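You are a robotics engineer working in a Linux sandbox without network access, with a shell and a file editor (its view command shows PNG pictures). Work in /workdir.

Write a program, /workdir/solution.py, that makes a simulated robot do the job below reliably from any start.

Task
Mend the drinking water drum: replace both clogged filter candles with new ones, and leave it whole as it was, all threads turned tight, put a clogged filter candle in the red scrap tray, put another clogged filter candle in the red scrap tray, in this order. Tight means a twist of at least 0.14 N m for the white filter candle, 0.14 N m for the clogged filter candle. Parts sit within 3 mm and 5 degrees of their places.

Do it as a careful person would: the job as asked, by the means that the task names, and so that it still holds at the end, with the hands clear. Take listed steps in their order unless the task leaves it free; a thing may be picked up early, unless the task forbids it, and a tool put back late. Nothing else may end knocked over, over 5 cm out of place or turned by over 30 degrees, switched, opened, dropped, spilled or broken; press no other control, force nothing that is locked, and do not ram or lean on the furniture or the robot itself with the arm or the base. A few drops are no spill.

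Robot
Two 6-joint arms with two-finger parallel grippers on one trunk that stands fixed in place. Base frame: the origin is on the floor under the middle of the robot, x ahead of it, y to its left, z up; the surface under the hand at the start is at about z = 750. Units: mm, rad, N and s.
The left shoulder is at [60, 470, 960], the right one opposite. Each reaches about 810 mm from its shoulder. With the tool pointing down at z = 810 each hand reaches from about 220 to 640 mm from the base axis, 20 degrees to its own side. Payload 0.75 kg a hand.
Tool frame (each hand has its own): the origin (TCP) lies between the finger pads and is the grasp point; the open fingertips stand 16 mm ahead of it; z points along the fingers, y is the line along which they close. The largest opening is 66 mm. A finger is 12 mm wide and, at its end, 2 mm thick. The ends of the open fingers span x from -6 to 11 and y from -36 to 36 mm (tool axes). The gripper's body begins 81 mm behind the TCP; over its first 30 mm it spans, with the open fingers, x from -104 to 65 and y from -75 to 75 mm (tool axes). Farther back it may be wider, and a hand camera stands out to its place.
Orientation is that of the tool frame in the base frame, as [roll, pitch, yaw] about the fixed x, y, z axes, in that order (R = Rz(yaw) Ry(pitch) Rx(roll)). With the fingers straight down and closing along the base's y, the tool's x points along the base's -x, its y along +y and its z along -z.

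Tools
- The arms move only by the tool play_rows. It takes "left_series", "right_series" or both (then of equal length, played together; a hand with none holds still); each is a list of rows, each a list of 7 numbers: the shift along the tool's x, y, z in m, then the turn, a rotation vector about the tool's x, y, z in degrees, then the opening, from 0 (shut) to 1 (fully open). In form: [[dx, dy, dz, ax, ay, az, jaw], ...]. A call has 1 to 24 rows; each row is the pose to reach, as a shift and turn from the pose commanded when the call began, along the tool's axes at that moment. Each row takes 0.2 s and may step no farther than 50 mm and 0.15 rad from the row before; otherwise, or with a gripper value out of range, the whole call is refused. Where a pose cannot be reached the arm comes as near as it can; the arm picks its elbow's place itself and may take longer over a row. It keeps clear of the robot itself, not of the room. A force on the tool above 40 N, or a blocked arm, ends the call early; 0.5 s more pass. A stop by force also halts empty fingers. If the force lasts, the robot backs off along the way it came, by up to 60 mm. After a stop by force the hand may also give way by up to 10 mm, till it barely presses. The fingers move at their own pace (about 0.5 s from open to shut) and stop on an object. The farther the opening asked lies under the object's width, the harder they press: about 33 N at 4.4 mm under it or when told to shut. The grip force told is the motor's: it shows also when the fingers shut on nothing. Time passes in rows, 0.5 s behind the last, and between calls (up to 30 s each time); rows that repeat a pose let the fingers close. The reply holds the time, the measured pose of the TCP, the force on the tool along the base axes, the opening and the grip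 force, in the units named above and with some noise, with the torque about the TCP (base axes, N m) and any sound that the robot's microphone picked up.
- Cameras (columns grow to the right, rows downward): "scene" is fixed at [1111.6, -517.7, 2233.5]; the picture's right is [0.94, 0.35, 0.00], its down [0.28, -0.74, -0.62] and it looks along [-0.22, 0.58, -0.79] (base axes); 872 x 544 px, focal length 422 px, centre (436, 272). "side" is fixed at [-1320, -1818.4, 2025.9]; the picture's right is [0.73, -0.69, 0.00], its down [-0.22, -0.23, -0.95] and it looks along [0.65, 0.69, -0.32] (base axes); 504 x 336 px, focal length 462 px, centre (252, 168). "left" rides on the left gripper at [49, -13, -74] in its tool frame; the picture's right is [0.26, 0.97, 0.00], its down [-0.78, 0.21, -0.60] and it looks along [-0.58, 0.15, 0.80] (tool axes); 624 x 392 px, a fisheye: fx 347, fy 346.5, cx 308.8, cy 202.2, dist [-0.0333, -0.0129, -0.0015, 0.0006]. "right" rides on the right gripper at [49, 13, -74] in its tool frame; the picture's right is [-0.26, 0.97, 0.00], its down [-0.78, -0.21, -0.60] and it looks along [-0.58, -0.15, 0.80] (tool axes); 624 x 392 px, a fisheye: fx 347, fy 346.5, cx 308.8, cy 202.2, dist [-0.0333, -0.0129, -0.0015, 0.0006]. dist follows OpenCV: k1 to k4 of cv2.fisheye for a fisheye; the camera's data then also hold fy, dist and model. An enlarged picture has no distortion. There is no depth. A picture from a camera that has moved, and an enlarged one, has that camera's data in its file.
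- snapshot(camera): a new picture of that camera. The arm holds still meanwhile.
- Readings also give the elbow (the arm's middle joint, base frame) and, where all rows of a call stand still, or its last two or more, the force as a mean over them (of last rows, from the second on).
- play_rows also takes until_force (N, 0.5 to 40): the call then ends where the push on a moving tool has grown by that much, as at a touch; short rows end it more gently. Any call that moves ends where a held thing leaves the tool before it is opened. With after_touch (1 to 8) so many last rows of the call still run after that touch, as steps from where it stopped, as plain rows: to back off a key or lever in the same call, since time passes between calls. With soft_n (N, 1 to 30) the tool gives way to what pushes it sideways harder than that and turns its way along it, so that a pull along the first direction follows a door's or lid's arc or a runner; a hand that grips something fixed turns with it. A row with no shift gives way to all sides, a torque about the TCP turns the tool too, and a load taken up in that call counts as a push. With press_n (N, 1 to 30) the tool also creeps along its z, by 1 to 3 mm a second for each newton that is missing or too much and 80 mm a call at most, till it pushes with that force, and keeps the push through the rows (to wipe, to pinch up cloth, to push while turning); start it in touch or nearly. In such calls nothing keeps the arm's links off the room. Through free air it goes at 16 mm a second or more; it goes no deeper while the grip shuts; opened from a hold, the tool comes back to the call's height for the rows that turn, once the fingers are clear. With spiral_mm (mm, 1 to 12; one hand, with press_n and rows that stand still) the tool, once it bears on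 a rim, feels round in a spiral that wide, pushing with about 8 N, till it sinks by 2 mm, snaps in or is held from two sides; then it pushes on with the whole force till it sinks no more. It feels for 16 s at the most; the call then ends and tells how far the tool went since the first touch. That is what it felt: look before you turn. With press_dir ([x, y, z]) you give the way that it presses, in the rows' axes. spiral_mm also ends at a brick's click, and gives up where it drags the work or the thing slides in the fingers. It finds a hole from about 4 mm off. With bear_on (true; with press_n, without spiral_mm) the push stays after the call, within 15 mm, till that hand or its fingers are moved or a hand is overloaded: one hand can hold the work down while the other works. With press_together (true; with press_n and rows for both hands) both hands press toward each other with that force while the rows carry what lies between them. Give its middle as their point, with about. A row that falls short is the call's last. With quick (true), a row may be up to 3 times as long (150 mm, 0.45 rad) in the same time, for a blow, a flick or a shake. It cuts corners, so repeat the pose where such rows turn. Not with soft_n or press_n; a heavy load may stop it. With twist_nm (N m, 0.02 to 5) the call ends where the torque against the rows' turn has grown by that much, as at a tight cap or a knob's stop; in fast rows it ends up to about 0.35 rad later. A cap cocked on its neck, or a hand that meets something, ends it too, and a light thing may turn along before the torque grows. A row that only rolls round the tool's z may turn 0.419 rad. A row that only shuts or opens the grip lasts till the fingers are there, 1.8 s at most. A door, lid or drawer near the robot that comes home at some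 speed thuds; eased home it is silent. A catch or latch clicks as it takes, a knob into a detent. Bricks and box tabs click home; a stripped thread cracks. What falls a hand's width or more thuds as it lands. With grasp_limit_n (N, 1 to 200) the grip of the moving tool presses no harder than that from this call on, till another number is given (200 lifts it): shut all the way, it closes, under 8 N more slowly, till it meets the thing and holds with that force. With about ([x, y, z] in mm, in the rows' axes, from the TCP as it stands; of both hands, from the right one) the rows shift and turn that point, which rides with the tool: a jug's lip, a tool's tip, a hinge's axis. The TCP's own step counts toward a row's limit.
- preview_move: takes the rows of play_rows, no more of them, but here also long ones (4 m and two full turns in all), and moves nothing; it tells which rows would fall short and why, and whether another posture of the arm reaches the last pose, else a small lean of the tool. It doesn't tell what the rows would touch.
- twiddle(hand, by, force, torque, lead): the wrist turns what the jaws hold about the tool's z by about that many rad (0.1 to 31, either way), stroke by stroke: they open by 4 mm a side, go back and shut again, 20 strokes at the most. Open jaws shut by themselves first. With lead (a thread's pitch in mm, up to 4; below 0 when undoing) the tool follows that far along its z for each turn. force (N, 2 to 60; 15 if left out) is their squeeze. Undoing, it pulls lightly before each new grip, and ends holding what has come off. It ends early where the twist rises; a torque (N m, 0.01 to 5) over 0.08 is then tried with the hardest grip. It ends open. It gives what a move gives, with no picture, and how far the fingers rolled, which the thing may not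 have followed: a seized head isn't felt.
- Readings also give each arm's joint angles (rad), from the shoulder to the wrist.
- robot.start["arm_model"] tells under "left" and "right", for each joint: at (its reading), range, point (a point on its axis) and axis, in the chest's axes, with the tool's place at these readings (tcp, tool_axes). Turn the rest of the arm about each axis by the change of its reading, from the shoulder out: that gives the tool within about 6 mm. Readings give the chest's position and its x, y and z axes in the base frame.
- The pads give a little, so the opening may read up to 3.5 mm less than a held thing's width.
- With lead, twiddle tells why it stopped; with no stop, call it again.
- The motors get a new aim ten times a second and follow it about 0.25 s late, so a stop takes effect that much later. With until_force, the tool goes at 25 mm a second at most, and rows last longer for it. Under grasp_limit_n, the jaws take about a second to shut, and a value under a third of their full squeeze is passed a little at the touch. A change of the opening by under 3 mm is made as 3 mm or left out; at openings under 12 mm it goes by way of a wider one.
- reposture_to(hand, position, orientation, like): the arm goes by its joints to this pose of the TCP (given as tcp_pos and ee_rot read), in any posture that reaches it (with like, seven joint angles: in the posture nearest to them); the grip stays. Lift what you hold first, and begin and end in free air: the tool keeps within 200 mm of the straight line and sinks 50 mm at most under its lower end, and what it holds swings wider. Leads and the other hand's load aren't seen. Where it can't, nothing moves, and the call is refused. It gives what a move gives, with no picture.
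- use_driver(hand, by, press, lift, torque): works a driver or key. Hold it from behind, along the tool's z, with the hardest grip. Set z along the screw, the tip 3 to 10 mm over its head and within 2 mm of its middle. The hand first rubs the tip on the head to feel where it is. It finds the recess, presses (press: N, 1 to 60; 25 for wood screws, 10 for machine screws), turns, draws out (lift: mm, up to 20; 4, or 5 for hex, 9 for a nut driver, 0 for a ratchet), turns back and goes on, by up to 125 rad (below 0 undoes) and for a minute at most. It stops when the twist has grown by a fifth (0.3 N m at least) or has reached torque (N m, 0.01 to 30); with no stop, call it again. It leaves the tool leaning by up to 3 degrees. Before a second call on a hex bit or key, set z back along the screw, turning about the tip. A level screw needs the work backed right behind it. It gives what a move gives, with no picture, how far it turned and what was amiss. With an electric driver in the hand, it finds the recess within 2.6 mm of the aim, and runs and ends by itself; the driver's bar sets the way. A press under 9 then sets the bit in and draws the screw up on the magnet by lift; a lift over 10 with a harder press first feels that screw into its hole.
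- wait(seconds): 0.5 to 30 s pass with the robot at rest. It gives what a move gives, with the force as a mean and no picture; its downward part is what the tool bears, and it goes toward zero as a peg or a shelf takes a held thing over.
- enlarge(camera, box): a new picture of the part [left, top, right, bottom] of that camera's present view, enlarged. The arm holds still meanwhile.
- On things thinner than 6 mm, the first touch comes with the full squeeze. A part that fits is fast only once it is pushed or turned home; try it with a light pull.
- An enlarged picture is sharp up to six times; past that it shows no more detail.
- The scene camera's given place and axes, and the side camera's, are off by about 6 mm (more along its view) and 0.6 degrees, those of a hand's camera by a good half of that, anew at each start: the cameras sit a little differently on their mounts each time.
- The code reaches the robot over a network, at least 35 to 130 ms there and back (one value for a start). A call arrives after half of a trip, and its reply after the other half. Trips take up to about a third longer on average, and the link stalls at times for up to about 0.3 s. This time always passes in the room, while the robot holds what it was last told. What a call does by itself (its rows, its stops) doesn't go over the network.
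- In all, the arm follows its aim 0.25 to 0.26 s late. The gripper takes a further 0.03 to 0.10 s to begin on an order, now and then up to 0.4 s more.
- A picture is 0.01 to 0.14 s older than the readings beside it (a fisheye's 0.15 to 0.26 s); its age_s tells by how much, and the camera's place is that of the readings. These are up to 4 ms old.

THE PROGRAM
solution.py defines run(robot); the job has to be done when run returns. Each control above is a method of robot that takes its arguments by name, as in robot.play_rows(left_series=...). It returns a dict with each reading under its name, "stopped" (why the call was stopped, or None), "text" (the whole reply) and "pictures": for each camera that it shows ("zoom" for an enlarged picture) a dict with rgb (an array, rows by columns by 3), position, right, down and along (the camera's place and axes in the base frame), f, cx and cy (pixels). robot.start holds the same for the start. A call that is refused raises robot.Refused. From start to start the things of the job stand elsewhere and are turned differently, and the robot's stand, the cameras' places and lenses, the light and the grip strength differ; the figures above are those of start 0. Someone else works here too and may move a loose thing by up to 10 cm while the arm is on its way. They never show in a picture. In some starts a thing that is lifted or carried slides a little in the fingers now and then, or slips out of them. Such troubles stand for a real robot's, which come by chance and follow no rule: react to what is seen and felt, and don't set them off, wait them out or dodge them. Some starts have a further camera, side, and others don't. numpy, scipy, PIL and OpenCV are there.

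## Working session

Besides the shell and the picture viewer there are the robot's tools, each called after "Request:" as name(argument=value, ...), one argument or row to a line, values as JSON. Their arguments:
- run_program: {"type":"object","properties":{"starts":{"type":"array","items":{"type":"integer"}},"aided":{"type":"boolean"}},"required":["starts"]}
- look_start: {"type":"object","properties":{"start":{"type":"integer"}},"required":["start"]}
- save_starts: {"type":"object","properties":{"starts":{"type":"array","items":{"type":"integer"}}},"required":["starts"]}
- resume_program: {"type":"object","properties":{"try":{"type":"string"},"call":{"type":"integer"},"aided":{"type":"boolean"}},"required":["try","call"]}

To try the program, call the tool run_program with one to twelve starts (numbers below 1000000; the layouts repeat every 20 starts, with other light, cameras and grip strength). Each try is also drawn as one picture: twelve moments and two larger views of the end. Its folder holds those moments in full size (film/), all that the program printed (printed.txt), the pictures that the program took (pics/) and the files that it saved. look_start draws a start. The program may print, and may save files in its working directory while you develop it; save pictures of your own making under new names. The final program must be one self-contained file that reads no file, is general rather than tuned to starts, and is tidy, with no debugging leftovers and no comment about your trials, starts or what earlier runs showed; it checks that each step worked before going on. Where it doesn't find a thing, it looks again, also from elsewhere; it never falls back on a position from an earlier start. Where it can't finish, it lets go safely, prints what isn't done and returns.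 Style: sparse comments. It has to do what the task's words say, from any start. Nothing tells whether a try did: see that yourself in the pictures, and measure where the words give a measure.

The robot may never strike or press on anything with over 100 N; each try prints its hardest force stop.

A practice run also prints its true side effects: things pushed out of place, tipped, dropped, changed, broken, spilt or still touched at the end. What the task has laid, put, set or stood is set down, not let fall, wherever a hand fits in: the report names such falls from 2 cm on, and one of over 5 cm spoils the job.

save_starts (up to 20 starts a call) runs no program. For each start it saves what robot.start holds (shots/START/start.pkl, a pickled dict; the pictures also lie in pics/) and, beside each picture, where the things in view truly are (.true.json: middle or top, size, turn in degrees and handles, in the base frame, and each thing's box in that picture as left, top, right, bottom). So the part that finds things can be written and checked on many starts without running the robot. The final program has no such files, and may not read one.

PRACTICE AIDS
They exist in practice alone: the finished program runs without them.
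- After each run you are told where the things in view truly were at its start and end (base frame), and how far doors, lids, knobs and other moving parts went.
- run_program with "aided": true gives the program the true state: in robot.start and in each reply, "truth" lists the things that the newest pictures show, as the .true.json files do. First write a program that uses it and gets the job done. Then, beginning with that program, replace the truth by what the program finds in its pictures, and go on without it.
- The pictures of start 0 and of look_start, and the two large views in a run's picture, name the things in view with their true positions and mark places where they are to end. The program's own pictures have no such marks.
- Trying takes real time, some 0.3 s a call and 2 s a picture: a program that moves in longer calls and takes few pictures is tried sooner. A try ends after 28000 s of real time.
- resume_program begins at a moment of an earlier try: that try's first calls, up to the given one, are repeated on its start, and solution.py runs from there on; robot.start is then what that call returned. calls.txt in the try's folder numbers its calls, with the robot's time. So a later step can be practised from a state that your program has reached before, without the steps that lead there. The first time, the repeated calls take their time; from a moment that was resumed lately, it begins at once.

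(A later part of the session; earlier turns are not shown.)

```bash
cd /workdir && cat src/arm.py src/room.py
```

```text
class Arm:
    """One arm, moved by its true joint angles: the readings, their offsets and the gears' slack."""

    SLACK = rad([0.1, 0, 0, 0.26, 0, 0.7])
    # Likely errors of the joints' zeros, of the camera's place and turn on the hand, and of the arm's stand.
    ERROR = np.r_[rad([1.5, 0.8, 1.2, 3.2, 2, 2.4]), np.full(3, 2.5), np.full(3, rad(0.3)), 3, 3, 1]
    STIFFNESS = 210.0
    PACE = np.array([0.06, 0.06, 0.06, 0.1, 0.1, 0.1])
    FINGER = np.array([(7, -1, 17), (-7, -1, 17), (7, 4, 17), (-7, 4, 17), (14, 34, -25), (18, 45, -50),
                       (-16, -1, -60), (16, 2, -60), (20, 60, -70), (-16, -1, -81)])

    def __init__(self, room, side):
        self.room, self.robot, self.side = room, room.robot, side
        start = self.robot.start
        self.chain = Chain(start, side)
        self.error, self.slack = np.zeros(15), np.zeros(6)
        self.jaw, self.held, self.hold, self.anchored = 1.0, None, None, False
        # How far each joint comes to rest from its command, after rising and after falling.
        self.lag = rad([[-0.25, 0.2, -0.3, -0.15, -0.15, -0.4], [0.25, 2.0, 0.8, 0.15, 0.3, 0.4]])
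        self.raw = self.command = np.array(start[side + '_joint angles'])[self.chain.live]
        self.mount = inv(self.chain.fk(self.raw)) @ camera_pose(start['pictures'][side])
        self.read(start)

    def note(self, raw):
        self.slack, self.raw = np.clip(self.slack + self.raw - raw, -self.SLACK, self.SLACK), raw

    def read(self, reply):
        self.note(np.array(reply[self.side + '_joint angles'])[self.chain.live])
        self.width = reply[self.side + '_gripper_width']
        self.twist = np.dot(reply[self.side + '_ft_torque'], self.chain.fk(self.raw)[:3, 2])

    def camera(self, joints, error):
        return shifted(self.chain.fk(joints + error[:6]) @ nudged(self.mount, error[6:12]), (error - self.error)[12:])

    def correct(self, error):
        self.chain.shoulder = self.chain.shoulder + (error - self.error)[12:]
        self.error = error

    def view(self, picture, T):
        """A picture as taken with the tool at a pose."""
        fingers = [apply(T, (self.FINGER + self.width / 2 * Y) * (1, s, 1)) for s in (1, -1)]
        others = self.room.placed()
        if self.held:
            self.held.T = T @ self.hold
        return View(picture, T @ nudged(self.mount, self.error[6:12]), fingers, others)

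    def look(self):
        picture = self.robot.snapshot(camera=self.side)['pictures'][self.side]
        told = self.chain.ik(shifted(camera_pose(picture) @ inv(self.mount), self.error[12:]))
        if told is not None and abs(told - self.raw).max() < 0.02:
            self.note(told)
        view = self.view(picture, self.T)
        view.arm, view.joints = self, self.raw + self.slack
        return view

    def hidden(self, thing, T):
        """The share of a thing's outline that would be out of sight with the tool at a pose."""
        view = self.view(self.robot.start['pictures'][self.side], T)
        return 1 - len(view.outline(thing, thing.T)[0]) / (len(view.outline(thing, thing.T, whole=True)[0]) + 1)

    def aim(self, point, distance, axes):
        """The tool's pose for a look at a point along the z of some axes, clear of the fingers."""
        camera = backed(pose(point, axes), distance) @ pose(R=rot(np.pi / 2 * Z) @ rot(rad(-14) * X))
        return camera @ inv(self.mount)

    @property
    def offset(self):
        return self.error[:6]

    @property
    def q(self):
        return self.raw + self.offset + self.slack

    @property
    def T(self):
        return self.chain.fk(self.q)

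    def azimuth(self, p):
        return bearing(p - self.chain.shoulder)

    def solve(self, T, margin=0.0):
        """The posture for a pose, or None."""
        q = self.chain.ik(T)
        low, high = self.chain.limits + self.offset
        return q if q is not None and (q > low + margin).all() and (q < high - margin).all() else None

    def line(self, goal, step, q=None):
        """Postures along the straight way to a pose, or None."""
        path = [self.q if q is None else q]
        start = self.chain.fk(path[0])
        d = gap(start, goal)
        n = int(max(1, np.ceil(norm(d[:3]) / step), np.ceil(norm(d[3:]) / 0.12)))
        for k in range(1, n + 1):
            path.append(self.solve(nudged(start, d * k / n)))
            if path[-1] is None or abs(path[-1] - path[-2]).max() > 1.2:
                return None
        return path[1:]

    def play(self, commands, touch=False, **options):
        """Plays joint commands as rows; tells whether they ran to their end."""
        fine = [self.command]
        for q in np.clip(commands, *(self.chain.limits + [[0.01], [-0.01]])):
            last = fine[-1]
            d, change = gap(self.chain.fk(last), self.chain.fk(q)), abs(q - last)
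            turn = change[5] / 0.41 if change[:5].max() < 1e-9 else max(change[5], norm(d[3:])) / 0.14
            n = int(np.ceil(max(1, norm(d[:3]) / 45, turn)))
            fine += [last + (q - last) * k / n for k in range(1, n + 1)]
        for i in range(1, len(fine), 24):
            base, rows, turn = inv(self.chain.fk(self.command)), [], np.zeros(3)
            for q in fine[i:i + 24]:
                D = base @ self.chain.fk(q)
                v = rotvec(D)
                turn = min((v + k * 2 * np.pi * unit(v) for k in (0, -1, 1)), key=lambda w: norm(w - turn))
                rows.append([*map(float, D[:3, 3] / 1000), *map(float, np.degrees(turn)), self.jaw])
            try:
                reply = self.robot.play_rows(**{self.side + '_series': rows}, **options)
            except self.robot.Refused as refusal:
                raise Trouble(f'a move of the {self.side} arm was refused') from refusal
            if not self.ended(reply, q, touch):
                return False
        return True

    def ended(self, reply, command, touch=False):
        """Takes in the reply to a move; a stop that was not looked for is trouble."""
        for arm in self.room.arms:
            arm.read(reply)
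        self.command, stopped = command, reply['stopped'] or 'out of reach' in reply['text']
        if stopped:
            self.command, self.anchored = self.raw, False
        self.room.check_loads()
        if stopped and not touch:
            raise Trouble(f'the {self.side} arm was stopped')
        return not stopped

    def follow(self, path, touch=False):
        """Follows postures, each joint led by its slack and by what its friction holds it back."""
        first, last, way = self.raw, self.q, np.zeros(6)
        commands = [self.command]
        for q in path:
            moves = abs(q - last) > 0.0011
            way, last = np.where(moves, np.sign(q - last), way), np.where(moves, q, last)
            commands.append(np.where(way != 0, self.led(last, way), commands[-1]))
        self.play(commands[1:] + commands[-1:], touch)
        if not touch:
            self.learn(first, way)

    def led(self, q, way):
        return q - self.offset + way * self.SLACK - np.where(way > 0, *self.lag)

    def learn(self, first, way):
        lag = self.raw - self.command
        for j in np.flatnonzero(way):
            side = int(way[j] < 0)
            stirred = (self.raw[j] - first[j]) * way[j] > 0.001
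            self.lag[side, j] = np.clip(lag[j] if stirred else lag[j] - way[j] * 0.001, -0.04, 0.07)
            self.lag[1 - side, j] = (min if side else max)(self.lag[1 - side, j], self.lag[side, j])

    def move(self, goal, step=25.0, within=None, touch=False, point=(0, 0, 0)):
        """Goes straight to a pose, and corrects till a point of the tool is within so many mm."""
        for _ in range(6 if within else 1):
            if within and norm(apply(self.T, point) - apply(goal, point)) < within:
                if norm(gap(self.T, goal)[3:]) < 0.015 + within * 0.005:
                    break
            path = self.line(goal, step)
            if path is None:
                raise Trouble(f'the {self.side} hand cannot reach its goal')
            self.follow(path, touch)

    def anchor(self):
        """Rows count from the last command, which a stop leaves unknown: gives a new one in full."""
        command = self.raw - self.lag.mean(0)
        T, like = self.chain.fk(command), np.zeros(7)
        like[self.chain.live] = command
        with contextlib.suppress(self.robot.Refused):
            reply = self.robot.reposture_to(
                hand=self.side, position=(T[:3, 3] - self.error[12:]).tolist(), like=like.tolist(),
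                orientation=Rotation.from_matrix(T[:3, :3]).as_euler('xyz').tolist())
            self.anchored = True
            self.ended(reply, command)

    def sweep(self, q):
        """Goes to a posture by its joints, starting and ending gently."""
        if not self.anchored:
            self.anchor()
        n = int(np.max(abs(q - self.q) / self.PACE)) + 3
        self.follow(self.q + np.outer(np.sin(np.linspace(0, np.pi / 2, n + 1)[1:]) ** 2, q - self.q))

    def grip(self, jaw):
        self.jaw = jaw
        self.play([self.command] * 2, touch=True)

    def roll(self, angle, step=0.41, **options):
        """Rolls the wrist to a reading."""
        angles = np.linspace(self.command[5], angle, int(abs(angle - self.command[5]) / step) + 2)[1:]
        return self.play([np.r_[self.command[:5], a] for a in angles], **options)

    def press(self, force):
        """Leans down on what the hand holds; with no force, lets shoulder and elbow rest."""
        elbow, _, tool = self.chain.frames(self.q)
        command = self.command.copy()
        for j, joint in ((1, self.chain.shoulder), (2, elbow[:3, 3])):
            lever = (tool[:3, 3] - joint) @ heading(self.azimuth(tool[:3, 3])) / 1000
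            lead = force * lever / self.STIFFNESS - self.lag[0, j] if force else -self.lag[:, j].mean()
            command[j] = self.raw[j] + lead
        self.play([command] * 2, touch=True)

    def balls(self, q, loaded=True):
        """Balls that cover the forearm, the hand and its load: centres and radii."""
        elbow, wrist, tool = self.chain.frames(q)
        half = (self.width if self.held else 66) / 2
        finger = (2, 1, 11, 5), (0, 3, -3, 9), (0, 6, -25, 15), (0, 8, -55, 24)
        hand = [(x, s * (half + y), z, r) for s in (1, -1) for x, y, z, r in finger]
        hand += [(0, y, -100, 27) for y in (-55, -20, 20, 55)]
        hand += [(0, 0, -145, 32), (*self.mount[:3, 3], 13), (-82, 0, -103, 28), (-45, 0, -120, 22)]
        if self.held and loaded:
            hand += list(np.c_[apply(self.hold, self.held.BALLS[:, :3]), self.held.BALLS[:, 3]])
        hand = np.array(hand, float)
        forearm = np.linspace(wrist[:3, 3], elbow[:3, 3], 6)
        return np.vstack([apply(tool, hand[:, :3]), forearm]), np.r_[hand[:, 3], np.full(6, 38)]

    def shape(self, jaw):
        """The hand more closely than the balls give it: points of its fingers, rail, camera, housing and wrist."""
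        finger = wedge((-4, 9, 0, 3, 16), (-27, 28, 0, 19, -52), 7) + 33 * jaw * Y
        return np.vstack([finger, finger * (1, -1, 1), wedge((-19, 19, -76, 76, -75), (-19, 19, -76, 76, -102)),
                          wedge((46, 56, -6, 6, -72), (19, 65, -11, 11, -85)) + self.mount[1, 3] * Y,
                          wedge((-104, -25, -20, 20, -95), (-114, -25, -23, 23, -120)),
                          wedge((-25, 25, -20, 20, -125), (-28, 28, -28, 28, -160))])

    def distance(self, points, q, loaded):
        centres, radii = self.balls(q, loaded)
        return (norm(points[:, None] - centres, axis=2) - radii).min(1)


class Room:
    """What the arms have to keep clear of, and ways that do so."""

    PARKED = np.array([0.3, -0.45, 1.4, 0, 1.5, 0])

    def __init__(self, robot):
        self.robot = robot
        self.arms = self.left, self.right = Arm(self, 'left'), Arm(self, 'right')
        self.fixtures = [Block(np.eye(4), (-300, -700, 0), (200, 700, 835))]
        self.fixtures += [Block(pose(arm.chain.shoulder), (-100, -70, -200), (70, 70, 40)) for arm in self.arms]
        self.furniture = [Block(np.eye(4), (200, -900, 0), (1500, 900, 1000))]
        self.things = []
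        self.dice, self.failures = np.random.default_rng(0), 0

    def holder(self, thing):
        return next((arm for arm in self.arms if arm.held is thing), None)

    def other(self, arm):
        return self.right if arm is self.left else self.left

    def placed(self):
        """The loose things, the held ones at their present places."""
        for arm in self.arms:
            if arm.held:
                arm.held.T = arm.T @ arm.hold
        return list(self.things)

    def check_loads(self):
        for arm in self.arms:
            if arm.held and arm.width < arm.held.GRIP - 14:
                thing, arm.held = arm.held, None
                thing.T, thing.lost, thing.fallen = arm.T @ arm.hold, True, True
                thing.T[2, 3] += BOARD + 25 - thing.middle[2]
                raise Trouble(f'the {thing.name} slipped out of the {arm.side} hand')

    def distances(self, points, skip=()):
        things = [t for t in self.fixtures + self.furniture + self.things if t not in skip and not self.holder(t)]
        return np.min([t.distance(apply(inv(t.T), points)) for t in things], axis=0)

    def gaps(self, arm, postures, skip=()):
        """How far each of an arm's balls is from anything, in each of these postures."""
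        centres, radii = zip(*map(arm.balls, postures))
        points = np.vstack(centres)
        d = np.minimum(points[:, 2] - BOARD, self.distances(points, skip))
        other = self.other(arm)
        if other not in skip:
            apart = other.distance(points, other.q, other.held not in skip)
            if apart.min() < 90:
                # The robot stops where the readings, right or wrong, bring its hands together.
                read = np.vstack([arm.balls(q - arm.offset)[0] for q in postures]) - arm.error[12:]
                apart = np.minimum(apart, other.distance(read + other.error[12:], other.raw, False) - 5)
            d = np.minimum(d, apart)
        return d.reshape(len(postures), -1) - radii

    def rate(self, arm, poses, skip=(), least=-3):
        """The cost of going straight through these poses, and the posture to begin with."""
        stretch, first = min(arm.chain.stretch(T) for T in poses), arm.solve(poses[0])
        path = [first]
        for T in poses[1:]:
            if path[-1] is not None:
                path += arm.line(T, 60, path[-1]) or [None]
        if stretch < 6 or path[-1] is None:
            return np.inf, None
        bend = min(q[4] for q in path)
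        limit = min(abs(q - arm.offset - arm.chain.limits).min() for q in path)
        gaps = self.gaps(arm, path, skip).min(0)
        if bend < 0.2 or limit < 0.05 or gaps.min() < least:
            return np.inf, None
        cost = 2 * np.sum(np.maximum(1 - gaps / 25, 0) ** 2) + 3 * max(1 - stretch / 40, 0) ** 2
        cost += 3 * max(1 - bend / 0.7, 0) ** 2 + max(1 - limit / 0.3, 0) + 2 * max(-3 - gaps.min(), 0)
        return cost + 0.25 * abs(first[3]) + 0.05 * norm(first - arm.q), first

    def whim(self):
        """A random cost, so that a step that has failed is tried another way."""
        return self.dice.random() * min(self.failures, 4)

    def choose(self, arm, options, skip=(), least=-3):
        """The best of some (cost, poses): the first posture and the poses."""
        found, other = [], self.other(arm)
        if not other.held:
            self.park(other)
        for cost, poses in sorted(((cost + self.whim(), poses) for cost, poses in options), key=lambda o: o[0]):
            if len(found) >= 80 or any(cost >= total for total, _, _ in found):
                break
            extra, q = self.rate(arm, poses, skip, least)
            if q is not None:
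                found.append((cost + extra, q, poses))
        if not found:
            raise OutOfReach(f'the {arm.side} hand has no room or reach')
        return min(found, key=lambda f: f[0])[1:]

    def go(self, arm, q):
        """Takes an arm to a posture, by way of raised ones where something is in between."""
        def slack(route):
            """The clearance beyond what is wanted, which is less close to the two ends."""
            legs = zip([start] + route, route)
            path = np.vstack([np.linspace(a, b, int(abs(b - a).max() / 0.06) + 2) for a, b in legs])
            tcp, gaps = np.array([arm.chain.fk(v)[:3, 3] for v in path]), self.gaps(arm, path).min(1)
            wanted = np.minimum(*(gaps[k] - 3 + 0.3 * norm(tcp - tcp[k], axis=1) for k in (0, -1)))
            return np.min(gaps - np.minimum(wanted, 30))

        def raised(q, by):
            q = np.clip(q - [0, by, 0, 0, 0, 0], *(arm.chain.limits + arm.offset + [[0.1], [-0.1]]))
            return [q] if (arm.chain.frames(q)[1][:3, 3] - arm.chain.shoulder) @ heading(q[0]) > 80 else []

        def drawn(q, by):
            return (arm.line(backed(arm.chain.fk(q), by * 250), 200, q) or [])[-1:]

        start, routes = arm.q, [[q]]
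        for by in (0.12, 0.25, 0.45):
            firsts, lasts = ([[], raised(v, by), drawn(v, by)] for v in (start, q))
            middles = [[], raised((start + q) / 2, by)]
            routes += [a + b + c + [q] for a, b, c in itertools.product(firsts, middles, lasts) if a or b or c]
        route = next((r for r in sorted(routes, key=len) if slack(r) >= 0), None) or max(routes, key=slack)
        if slack(route) < -15:
            raise Trouble(f'the {arm.side} hand has no free way')
        for posture in route:
            if abs(posture - arm.q).max() > 0.008:
                arm.sweep(posture)

    def park(self, arm):
        if abs(arm.q - self.PARKED).max() > 0.15:
            self.go(arm, self.PARKED)
```

```bash
cd /workdir && cat src/survey.py src/main.py src/m12.py src/dev.py; cat w/t.sh w/l.sh
```

```text
def calibrate(arms, fits):
    """Finds the arms' errors and the places of standing things that agree best with the pictures.

    Returns how badly each fit agrees with them.
    """
    things = list(dict.fromkeys(fit.thing for fit in fits))
    views = list(dict.fromkeys(fit.view for fit in fits))
    standing, weights = loose(100, 0.1, 0.7, 20), []
    for fit in fits:
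        lever = np.eye(6)
        lever[:3, 3:] = np.cross(np.eye(3), apply(fit.T, fit.thing.MIDDLE) - fit.view.eye).T
        noise = lever @ loose(1.2, 0.2)
        values, vectors = np.linalg.eigh(fit.information @ np.linalg.inv(np.eye(6) + noise @ noise.T @ fit.information))
        weights.append(np.sqrt(np.maximum(values, 0))[:, None] * vectors.T)
    seen = [inv(fit.view.T) @ fit.T @ pose(fit.thing.MIDDLE) for fit in fits]

    def unpack(x):
        places = {t: nudged(t.resting(), standing @ d) for t, d in zip(things, x[30:].reshape(-1, 6))}
        return dict(zip(arms, x[:30].reshape(2, 15) * Arm.ERROR)), places

    def misfits(x):
        errors, places = unpack(x)
        back = {view: view.T @ inv(view.arm.camera(view.joints, errors[view.arm])) for view in views}
        return np.array([w @ gap(f.view.T @ T, back[f.view] @ places[f.thing] @ pose(f.thing.MIDDLE))
                         for f, T, w in zip(fits, seen, weights)])

    x = np.r_[np.ravel([arm.error / Arm.ERROR for arm in arms]), np.zeros(6 * len(things))]
    for tolerance in (1e4, 300, 100, 30, 15):
        r = misfits(x)
        J = np.array([(misfits(x + 1e-3 * e) - r).ravel() * 1e3 for e in np.eye(len(x))])
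        trust = np.repeat(1 / (1 + np.sum(r ** 2, axis=1) / tolerance), 6)
        x = x - np.linalg.solve(J * trust @ J.T + np.eye(len(x)), J * trust @ r.ravel() + x)
    r = np.sum(misfits(x) ** 2, axis=1)
    errors, places = unpack(x)
    for arm in arms:
        arm.correct(errors[arm])
    for thing in things:
        thing.T = places[thing]
    return r


class Bench(Room):
    """The things of the job, and the ways to find them and keep them in sight."""

    HELD = loose(3, 2.5)

    def __init__(self, robot):
        super().__init__(robot)
        self.new, self.clogged = ([Candle(new), Candle(new)] for new in (True, False))
        self.lid = Lid(pose((self.left.chain.shoulder[0] + 400, 250, BOARD + 150)))
        self.tray = Tray(pose((self.right.chain.shoulder[0] + 400, -250, BOARD)))
        self.drum = Drum(np.eye(4), self.clogged)
        self.things = [self.lid, self.tray, self.drum, *self.new]
        self.board, self.calibrated = np.eye(4), False

    def track(self, view, thing, spread=None):
        """Brings a thing's pose up to date with a view; tells whether it was seen."""
        arm = self.holder(thing)
        if spread is None:
            spread = self.HELD if arm else thing.SPREAD
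        fit = view.track(thing, thing.T if arm else thing.resting(), spread)
        # A fit that only bears out the known place needs less support.
        support, shift = (0.32, 2) if arm else (0.37, 6)
        fit.sure |= fit.support > support and norm(apply(fit.T, thing.MIDDLE) - thing.middle) < shift
        if arm and not fit.sure:
            slides = itertools.product(range(-16, 17, 8), range(-24, 25, 8), rad(range(-48, 49, 8)))
            fit = view.find(thing, [arm.T @ pose((x, 0, z), rot(a * Y)) @ arm.hold for x, z, a in slides], 0) or fit
        if fit.sure:
            thing.T = fit.T
            if arm:
                arm.hold = inv(arm.T) @ fit.T
        return fit.sure

    def see(self, arm, *things, spread=None):
        view = arm.look()
        for thing in things:
            if not self.track(view, thing, spread):
                thing.lost = not self.holder(thing)
                raise Trouble(f'the {thing.name} was not seen at its place')

    def look_at(self, arm, thing, distance, aside=(0, 0, 0), swing=0.0):
        point, options = thing.middle + aside, []
        for lean, turn, roll in itertools.product((0.15, 0.4, 0.65, 0.9), (0, -0.5, 0.5), (0, -1, 1)):
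            T = arm.aim(point, distance, downward(arm.azimuth(point) + swing + turn, lean, roll))
            if arm.solve(T) is not None:
                options.append((lean + 0.3 * abs(turn) + 0.2 * abs(roll) + 4 * arm.hidden(thing, T), [T]))
        self.go(arm, self.choose(arm, options, least=30)[0])
        return arm.look()

    def seek(self, thing, view=None, distance=330):
        """Searches a view for a thing, then looks for it from more and more places, with either empty hand."""
        spots = [((0, 0, 0), 0), ((0, 0, 0), 0.9)] + [(200 * heading(a), 0) for a in rad([90, -90, 0, 180])]
        arms = sorted((arm for arm in self.arms if not arm.held), key=lambda arm: norm(thing.p - arm.chain.shoulder))
        fit = view and view.find(thing, thing.guesses(view))
        for arm, (aside, swing) in itertools.product(arms, spots):
            if fit:
                break
            with contextlib.suppress(OutOfReach):
                view = self.look_at(arm, thing, distance + 70 * any(aside), aside, swing)
                fit = view.find(thing, thing.guesses(view))
        if not fit:
            raise Trouble(f'the {thing.name} cannot be found')
        thing.T, thing.lost = fit.T, False
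        if self.calibrated:
            self.track(fit.view, thing)
        return fit

    def viewpoints(self, arm, point, count=6):
        """Postures that look at a point and differ as much as they can."""
        postures = []
        for _ in range(4000):
            distance, lean, azimuth, roll = self.dice.uniform((230, 0, -np.pi, -np.pi), (330, 0.8, np.pi, np.pi))
            T = arm.aim(point, distance, downward(azimuth, lean, roll))
            q = arm.solve(T, 0.15)
            if q is not None and q[4] > 0.4 and abs(q[3]) < 1.6 and arm.chain.stretch(T) > 15:
                postures += [q] * int(self.gaps(arm, [q]).min() > 60)
            if len(postures) >= 80:
                break
        chosen = postures[:1]
        while len(chosen) < min(count, len(postures)):
            chosen.append(max(postures, key=lambda q: min(norm((q - c) * [2, 2, 2, 1, 1.5, 0.6]) for c in chosen)))
        return sorted(chosen, key=lambda q: q[5])

    def lay_out(self):
        """Places the board by its candle holder, with the leaflet that stands on it."""
        self.new.sort(key=lambda candle: candle.p[1])
        a, b = (candle.middle for candle in self.new)
        self.board = pose((*(a + b)[:2] / 2, BOARD), rot((bearing(b - a) - np.pi / 2) * Z))
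        self.furniture = [Block(self.board, (-35, -80, 0), (35, 80, 16)),
                          Block(self.board @ pose((314, 0, 0), rot(rad(30) * Y)), (0, 74, -200), (200, 494, 305))]
        self.drum.T = pose((*self.lid.p[:2], BOARD), self.board[:3, :3] @ rot(np.pi / 2 * Z))

    def survey(self):
        """Finds the things, and learns the arms' errors from views of them."""
        for thing in self.things:
            thing.lost = True
        fits = [self.seek(self.lid, distance=400), self.seek(self.tray, distance=400)]
        for candle in self.new:
            candle.T = Candle.at(self.tray.middle - 100 * X, 0, 0)
            fits.append(self.seek(candle, fits[-1].view, 400))
        for candle in self.new:
            candle.T = Candle.at((*candle.middle[:2], BOARD + 71), 0, 0)
        self.lay_out()
        views = list(dict.fromkeys(fit.view for fit in fits))
        for arm, near, far, point in ((self.right, self.tray, self.lid, self.tray.middle - 40 * X),
                                      (self.left, self.lid, self.tray, self.lid.middle)):
            self.park(self.other(arm))
            shots = []
            for q in self.viewpoints(arm, point):
                self.go(arm, q)
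                shots.append((arm.look(), near))
            with contextlib.suppress(OutOfReach):
                shots.append((self.look_at(arm, far, 400), far))
            views += [view for view, _ in shots]
            for view, thing in shots:
                fit = view.find(thing, [shifted(thing.resting(), h * Z) for h in (-15, 0, 15)], 80)
                fits += [fit] if fit else []
        for _ in range(2):
            calibrate(self.arms, fits)
            for view in views:
                view.T = view.arm.camera(view.joints, view.arm.error)
            fits = [view.match(t, t.T, loose(3, 0.7)) for view in views for t in (self.lid, self.tray, *self.new)]
            fits = [fit for fit in fits if fit.sure]
        agreeing = [fit for fit, misfit in zip(fits, calibrate(self.arms, fits)) if misfit < 30]
        for arm in self.arms:
            if len({fit.view for fit in agreeing if fit.view.arm is arm}) < 6:
                raise Trouble(f'the views of the {arm.side} hand do not agree')
        self.lay_out()
        self.calibrated = True


def run(robot):
    job = Job(robot)
    steps = [('find the things', job.survey),
             ('take the lid off', job.open_drum),
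             ('find the sockets', job.find_sockets)]
    for k, which in enumerate(('far', 'near')):
        steps += [(f'unscrew the {which} clogged candle', job.take_out, k),
                  ('lay it aside', job.lay_aside, job.clogged[k]),
                  (f'screw a new candle tight into the {which} socket', job.fit, k)]
    steps += [('put the lid back', job.close_drum),
              ('put a clogged candle in the tray', job.scrap, job.clogged[1]),
              ('put the other one in the tray', job.scrap, job.clogged[0]),
              ('take the hands clear', job.clear)]
    for k, (_, *step) in enumerate(steps):
        if not job.attempt(*step):
            job.let_go()
            print('Not done:', '; '.join(name for name, *_ in steps[k:]))
            return
    print('Done.')
_lay_aside=Job.lay_aside
_rng={}; DEV['most']=14
def _drop(s,candle,n):
    rng=_rng.setdefault('r',np.random.default_rng(int(abs(s.robot.start['left_tcp_pos'][0])*100)))
    arm=s.left; q,poses=s.way_in(0,inv(arm.hold),(155,52),np.linspace(-1,2.6,10)); s.go(arm,q)
    if n==0: T=shifted(poses[0],rng.uniform(3,15)*heading(rng.uniform(0,6.28)))
    else:
        for _ in range(200):
            a=bearing(s.drum.T[:3,0])+rng.choice([-1,1])*rng.uniform(0.5,1.5)
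            tip=apply(s.drum.T@s.drum.seat(0),127*Z)+135*Z+rng.uniform(-12,12,3)*[1,1,0]
            Rm=rot(np.cross(Z,heading(a))*rng.uniform(.25,.5))@(poses[1]@arm.hold)[:3,:3]
            T=backed(pose(tip,Rm),127)@inv(arm.hold)
            if arm.chain.stretch(T)>8 and arm.line(T,25): break
        else: T=poses[0]
    arm.move(T,step=15,within=4); say('   DROP',n)
    arm.grip(0.87); arm.width=0; s.check_loads()
def lay_aside(s,candle):
    n=DEV.get('drops',0)
    if n<3:
        s.fetch(s.left,candle)
        if s.left.hold[2,2]<0.96: s.fetch(s.right,candle); s.fetch(s.left,candle)
        DEV['drops']=n+1; s.failures=0; _drop(s,candle,n)
    _lay_aside(s,candle)
    s.see(s.right,candle); s.find_drum(); s.clear(); raise RuntimeError('test over')
Job.lay_aside=lay_aside
def _again(s,step,*a):
    for k in range(3):
        if _attempt0(s,step,*a): return True
    return False
_attempt0=Job.attempt; Job.attempt=_again


import pickle, time, os, sys, traceback, copy
np.set_printoptions(precision=2,suppress=True,linewidth=200)
LOG=[]; OUT=open(os.environ.get('DEVLOG','log.txt'),'w'); DEV=dict(job=None,truth=[],t=0); EVENTS=[]
def say(*a):
    print(*a,file=OUT,flush=True)
def tag(t):
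    j=DEV['job']
    return t.name.split()[0]+str((j.new if t.new else j.clogged).index(t)) if isinstance(t,Candle) else t.name.split()[-1]
def state():
    j=DEV['job']
    if not j: return {}
    return dict(arms={a.side:dict(q=a.q.copy(),raw=a.raw.copy(),slack=a.slack.copy(),command=a.command.copy(),error=a.error.copy(),hold=a.hold,held=a.held and tag(a.held),width=a.width,jaw=a.jaw,lag=a.lag.copy()) for a in j.arms},
        things={tag(t):(t.T.copy(),t.lost) for t in j.things},sockets=[c and (tag(c),c.undone) for c in j.drum.candles])
class Spy:
    def __init__(s,r): s.r=r; s.start=r.start; s.Refused=r.Refused; s.n=0
    def __getattr__(s,name):
        def call(**kw):
            who=[f.name for f in traceback.extract_stack()[-12:-1] if f.name not in('play','follow','sweep','<genexpr>','wrapped','attempt','run','plain_run','<module>','_attempt')]
            try: r=getattr(s.r,name)(**kw)
            except s.Refused as e:
                say('REFUSED',name,e); raise
            s.n+=1; DEV['t']=r.get('t',DEV['t'])
            LOG.append(dict(n=s.n,name=name,kw=kw,r=r,who=who,**state()))
            side=kw.get('hand') or ('left' if 'left_series' in kw else 'right' if 'right_series' in kw else None)
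            if side and side+'_tcp_pos' in r:
                extra=[l for l in r['text'].split('\n') if not l.startswith(('t:','left_','right_','chest','left joints','right joints'))]
                say(f"#{s.n} t{DEV['t']} {'.'.join(who[-2:])} {side[0]}",len(kw.get(side+'_series',[])),r[side+'_tcp_pos'],'q',np.array(r[side+'_joint angles'])[[0,1,3,4,5,6]],'F',r[side+'_force'],'tw',round(float(np.dot(r[side+'_ft_torque'],Rotation.from_euler('xyz',r[side+'_ee_rot']).as_matrix()[:,2])),2),'w',r[side+'_gripper_width'],*extra)
            else:
                DEV['truth']=r.get('truth',[])
                say(f"#{s.n} SNAP",kw.get('camera','')[:1],'.'.join(who[-3:-1]),*[f"{o['name'][:4] if o['name']!='filter drum' else 'DRUM'}{[int(v) for v in o['centre']]}y{int(o['yaw'])}t{o['tilt']}".replace(' ','') for o in DEV['truth'] if 'centre' in o and 'board' not in o['name']])
            return r
        return call
def versus(t,T):
    name,z={Lid:('drum lid',21.2),Drum:('filter drum',79),Tray:('red scrap tray',27)}.get(type(t)) or ('white filter candle' if t.new else 'clogged filter candle',63.5)
    c=apply(T,z*Z); o=[np.array(o['centre']) for o in DEV['truth'] if o['name']==name]
    tilt=np.degrees(np.arccos(min(1,abs(T[2,2]))))
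    return f"{c.round(1)} tilt {tilt:.1f}"+(f" yaw {np.degrees(bearing(T[:3,0])):.1f}" if type(t) in(Drum,Tray) else '')+(f" err {(c-min(o,key=lambda p:norm(p-c))).round(1)}" if o else '')
def wrap(cls,name,after):
    f=getattr(cls,name)
    def wrapped(*a,**k):
        r=f(*a,**k); after(r,*a,**k); return r
    setattr(cls,name,wrapped)
def _tracked(fit,view,t,T,spread):
    EVENTS.append(dict(n=len(LOG),kind='track',tag=tag(t),prior=T,spread=spread,T=fit.T,support=fit.support,cam=view.T))
    say('     track',tag(t),f'{fit.support:.2f}/{len(fit.hits)}',versus(t,fit.T),'moved',(apply(fit.T,t.MIDDLE)-apply(T,t.MIDDLE)).round(1),'' if fit.sure else 'UNSURE')
def _found(fit,view,t,*a):
    EVENTS.append(dict(n=len(LOG),kind='find',tag=tag(t),T=fit and fit.T,support=fit and fit.support,cam=view.T))
    say('     find',tag(t),fit and f'{fit.support:.2f}/{len(fit.hits)} '+versus(t,fit.T))
wrap(View,'track',_tracked); wrap(View,'find',_found)
wrap(Job,'__init__',lambda r,s,robot:DEV.update(job=s))
wrap(Job,'gauge',lambda r,*a:say('     gauge',np.round(r,1)))
wrap(Job,'turn',lambda r,s,c,*a,**k:say('     turn',r,'undone',round(s.drum.candles[c].undone,2)))
wrap(Job,'snug',lambda r,s,c:say('     snug',r,'undone',round(s.drum.candles[c].undone,2)))
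wrap(Job,'lid_lean',lambda r,*a:say('     lean',np.degrees(r[:2]).round(1)))
wrap(Job,'choose',lambda r,s,a,*b,**k:say('     plan',r[0].round(2),r[1][-1][:3,3].round(),r[1][-1][:3,2].round(2)))
wrap(Job,'survey',lambda r,s:[say('   ERR',np.degrees(a.error[:6]),a.error[6:9],np.degrees(a.error[9:12]),a.error[12:]) for a in s.arms]+[say('   AT',tag(t),t.middle.round(1)) for t in s.things])
_cal=calibrate
def calibrate(arms,fits):
    r=_cal(arms,fits); say('     calibrate',len(fits),'median',np.median(r).round(1),'bad',int((r>30).sum())); return r
_att=Job.attempt
def _attempt(s,step,*a):
    def logged(*a):
        say(f"== {step.__name__} {[tag(v) if isinstance(v,Thing) else v for v in a]} try {s.failures} t{DEV['t']}")
        try: step(*a)
        except Trouble as e:
            say('!! TROUBLE',e,[f.name for f in traceback.extract_tb(e.__traceback__)][1:]); DEV['troubles']=DEV.get('troubles',0)+1
            if DEV['troubles']>DEV.get('most',9): raise RuntimeError('too many troubles')
            raise
    return _att(s,logged,*a)
Job.attempt=_attempt
plain_run=run
def run(robot):
    t0=time.time()
    try: plain_run(Spy(robot))
    except Exception:
        say(traceback.format_exc()); print(traceback.format_exc()[-300:])
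    finally:
        say('END t',DEV['t'],'real',round(time.time()-t0),'cpu',round(time.process_time()))
        if 'DEVLOG' not in os.environ: pickle.dump((robot.start,LOG,EVENTS),open('log.pkl','wb'))
#!/bin/bash
# t.sh RUN before : context of troubles
grep -v "SNAP" ../runs/$1/log.txt | sed 's/stops so far: [0-9]*, the hardest at [0-9]* N//' | cut -c1-${3:-200} | grep -B${2:-6} "TROUBLE"
#!/bin/bash
# l.sh RUN from to : log between calls
awk -v a=$2 -v b=$3 '/^#/{n=substr($1,2)+0} n>=a && n<=b' ../runs/$1/log.txt | sed 's/stops so far: [0-9]*, the hardest at [0-9]* N//' | cut -c1-${4:-220}
```

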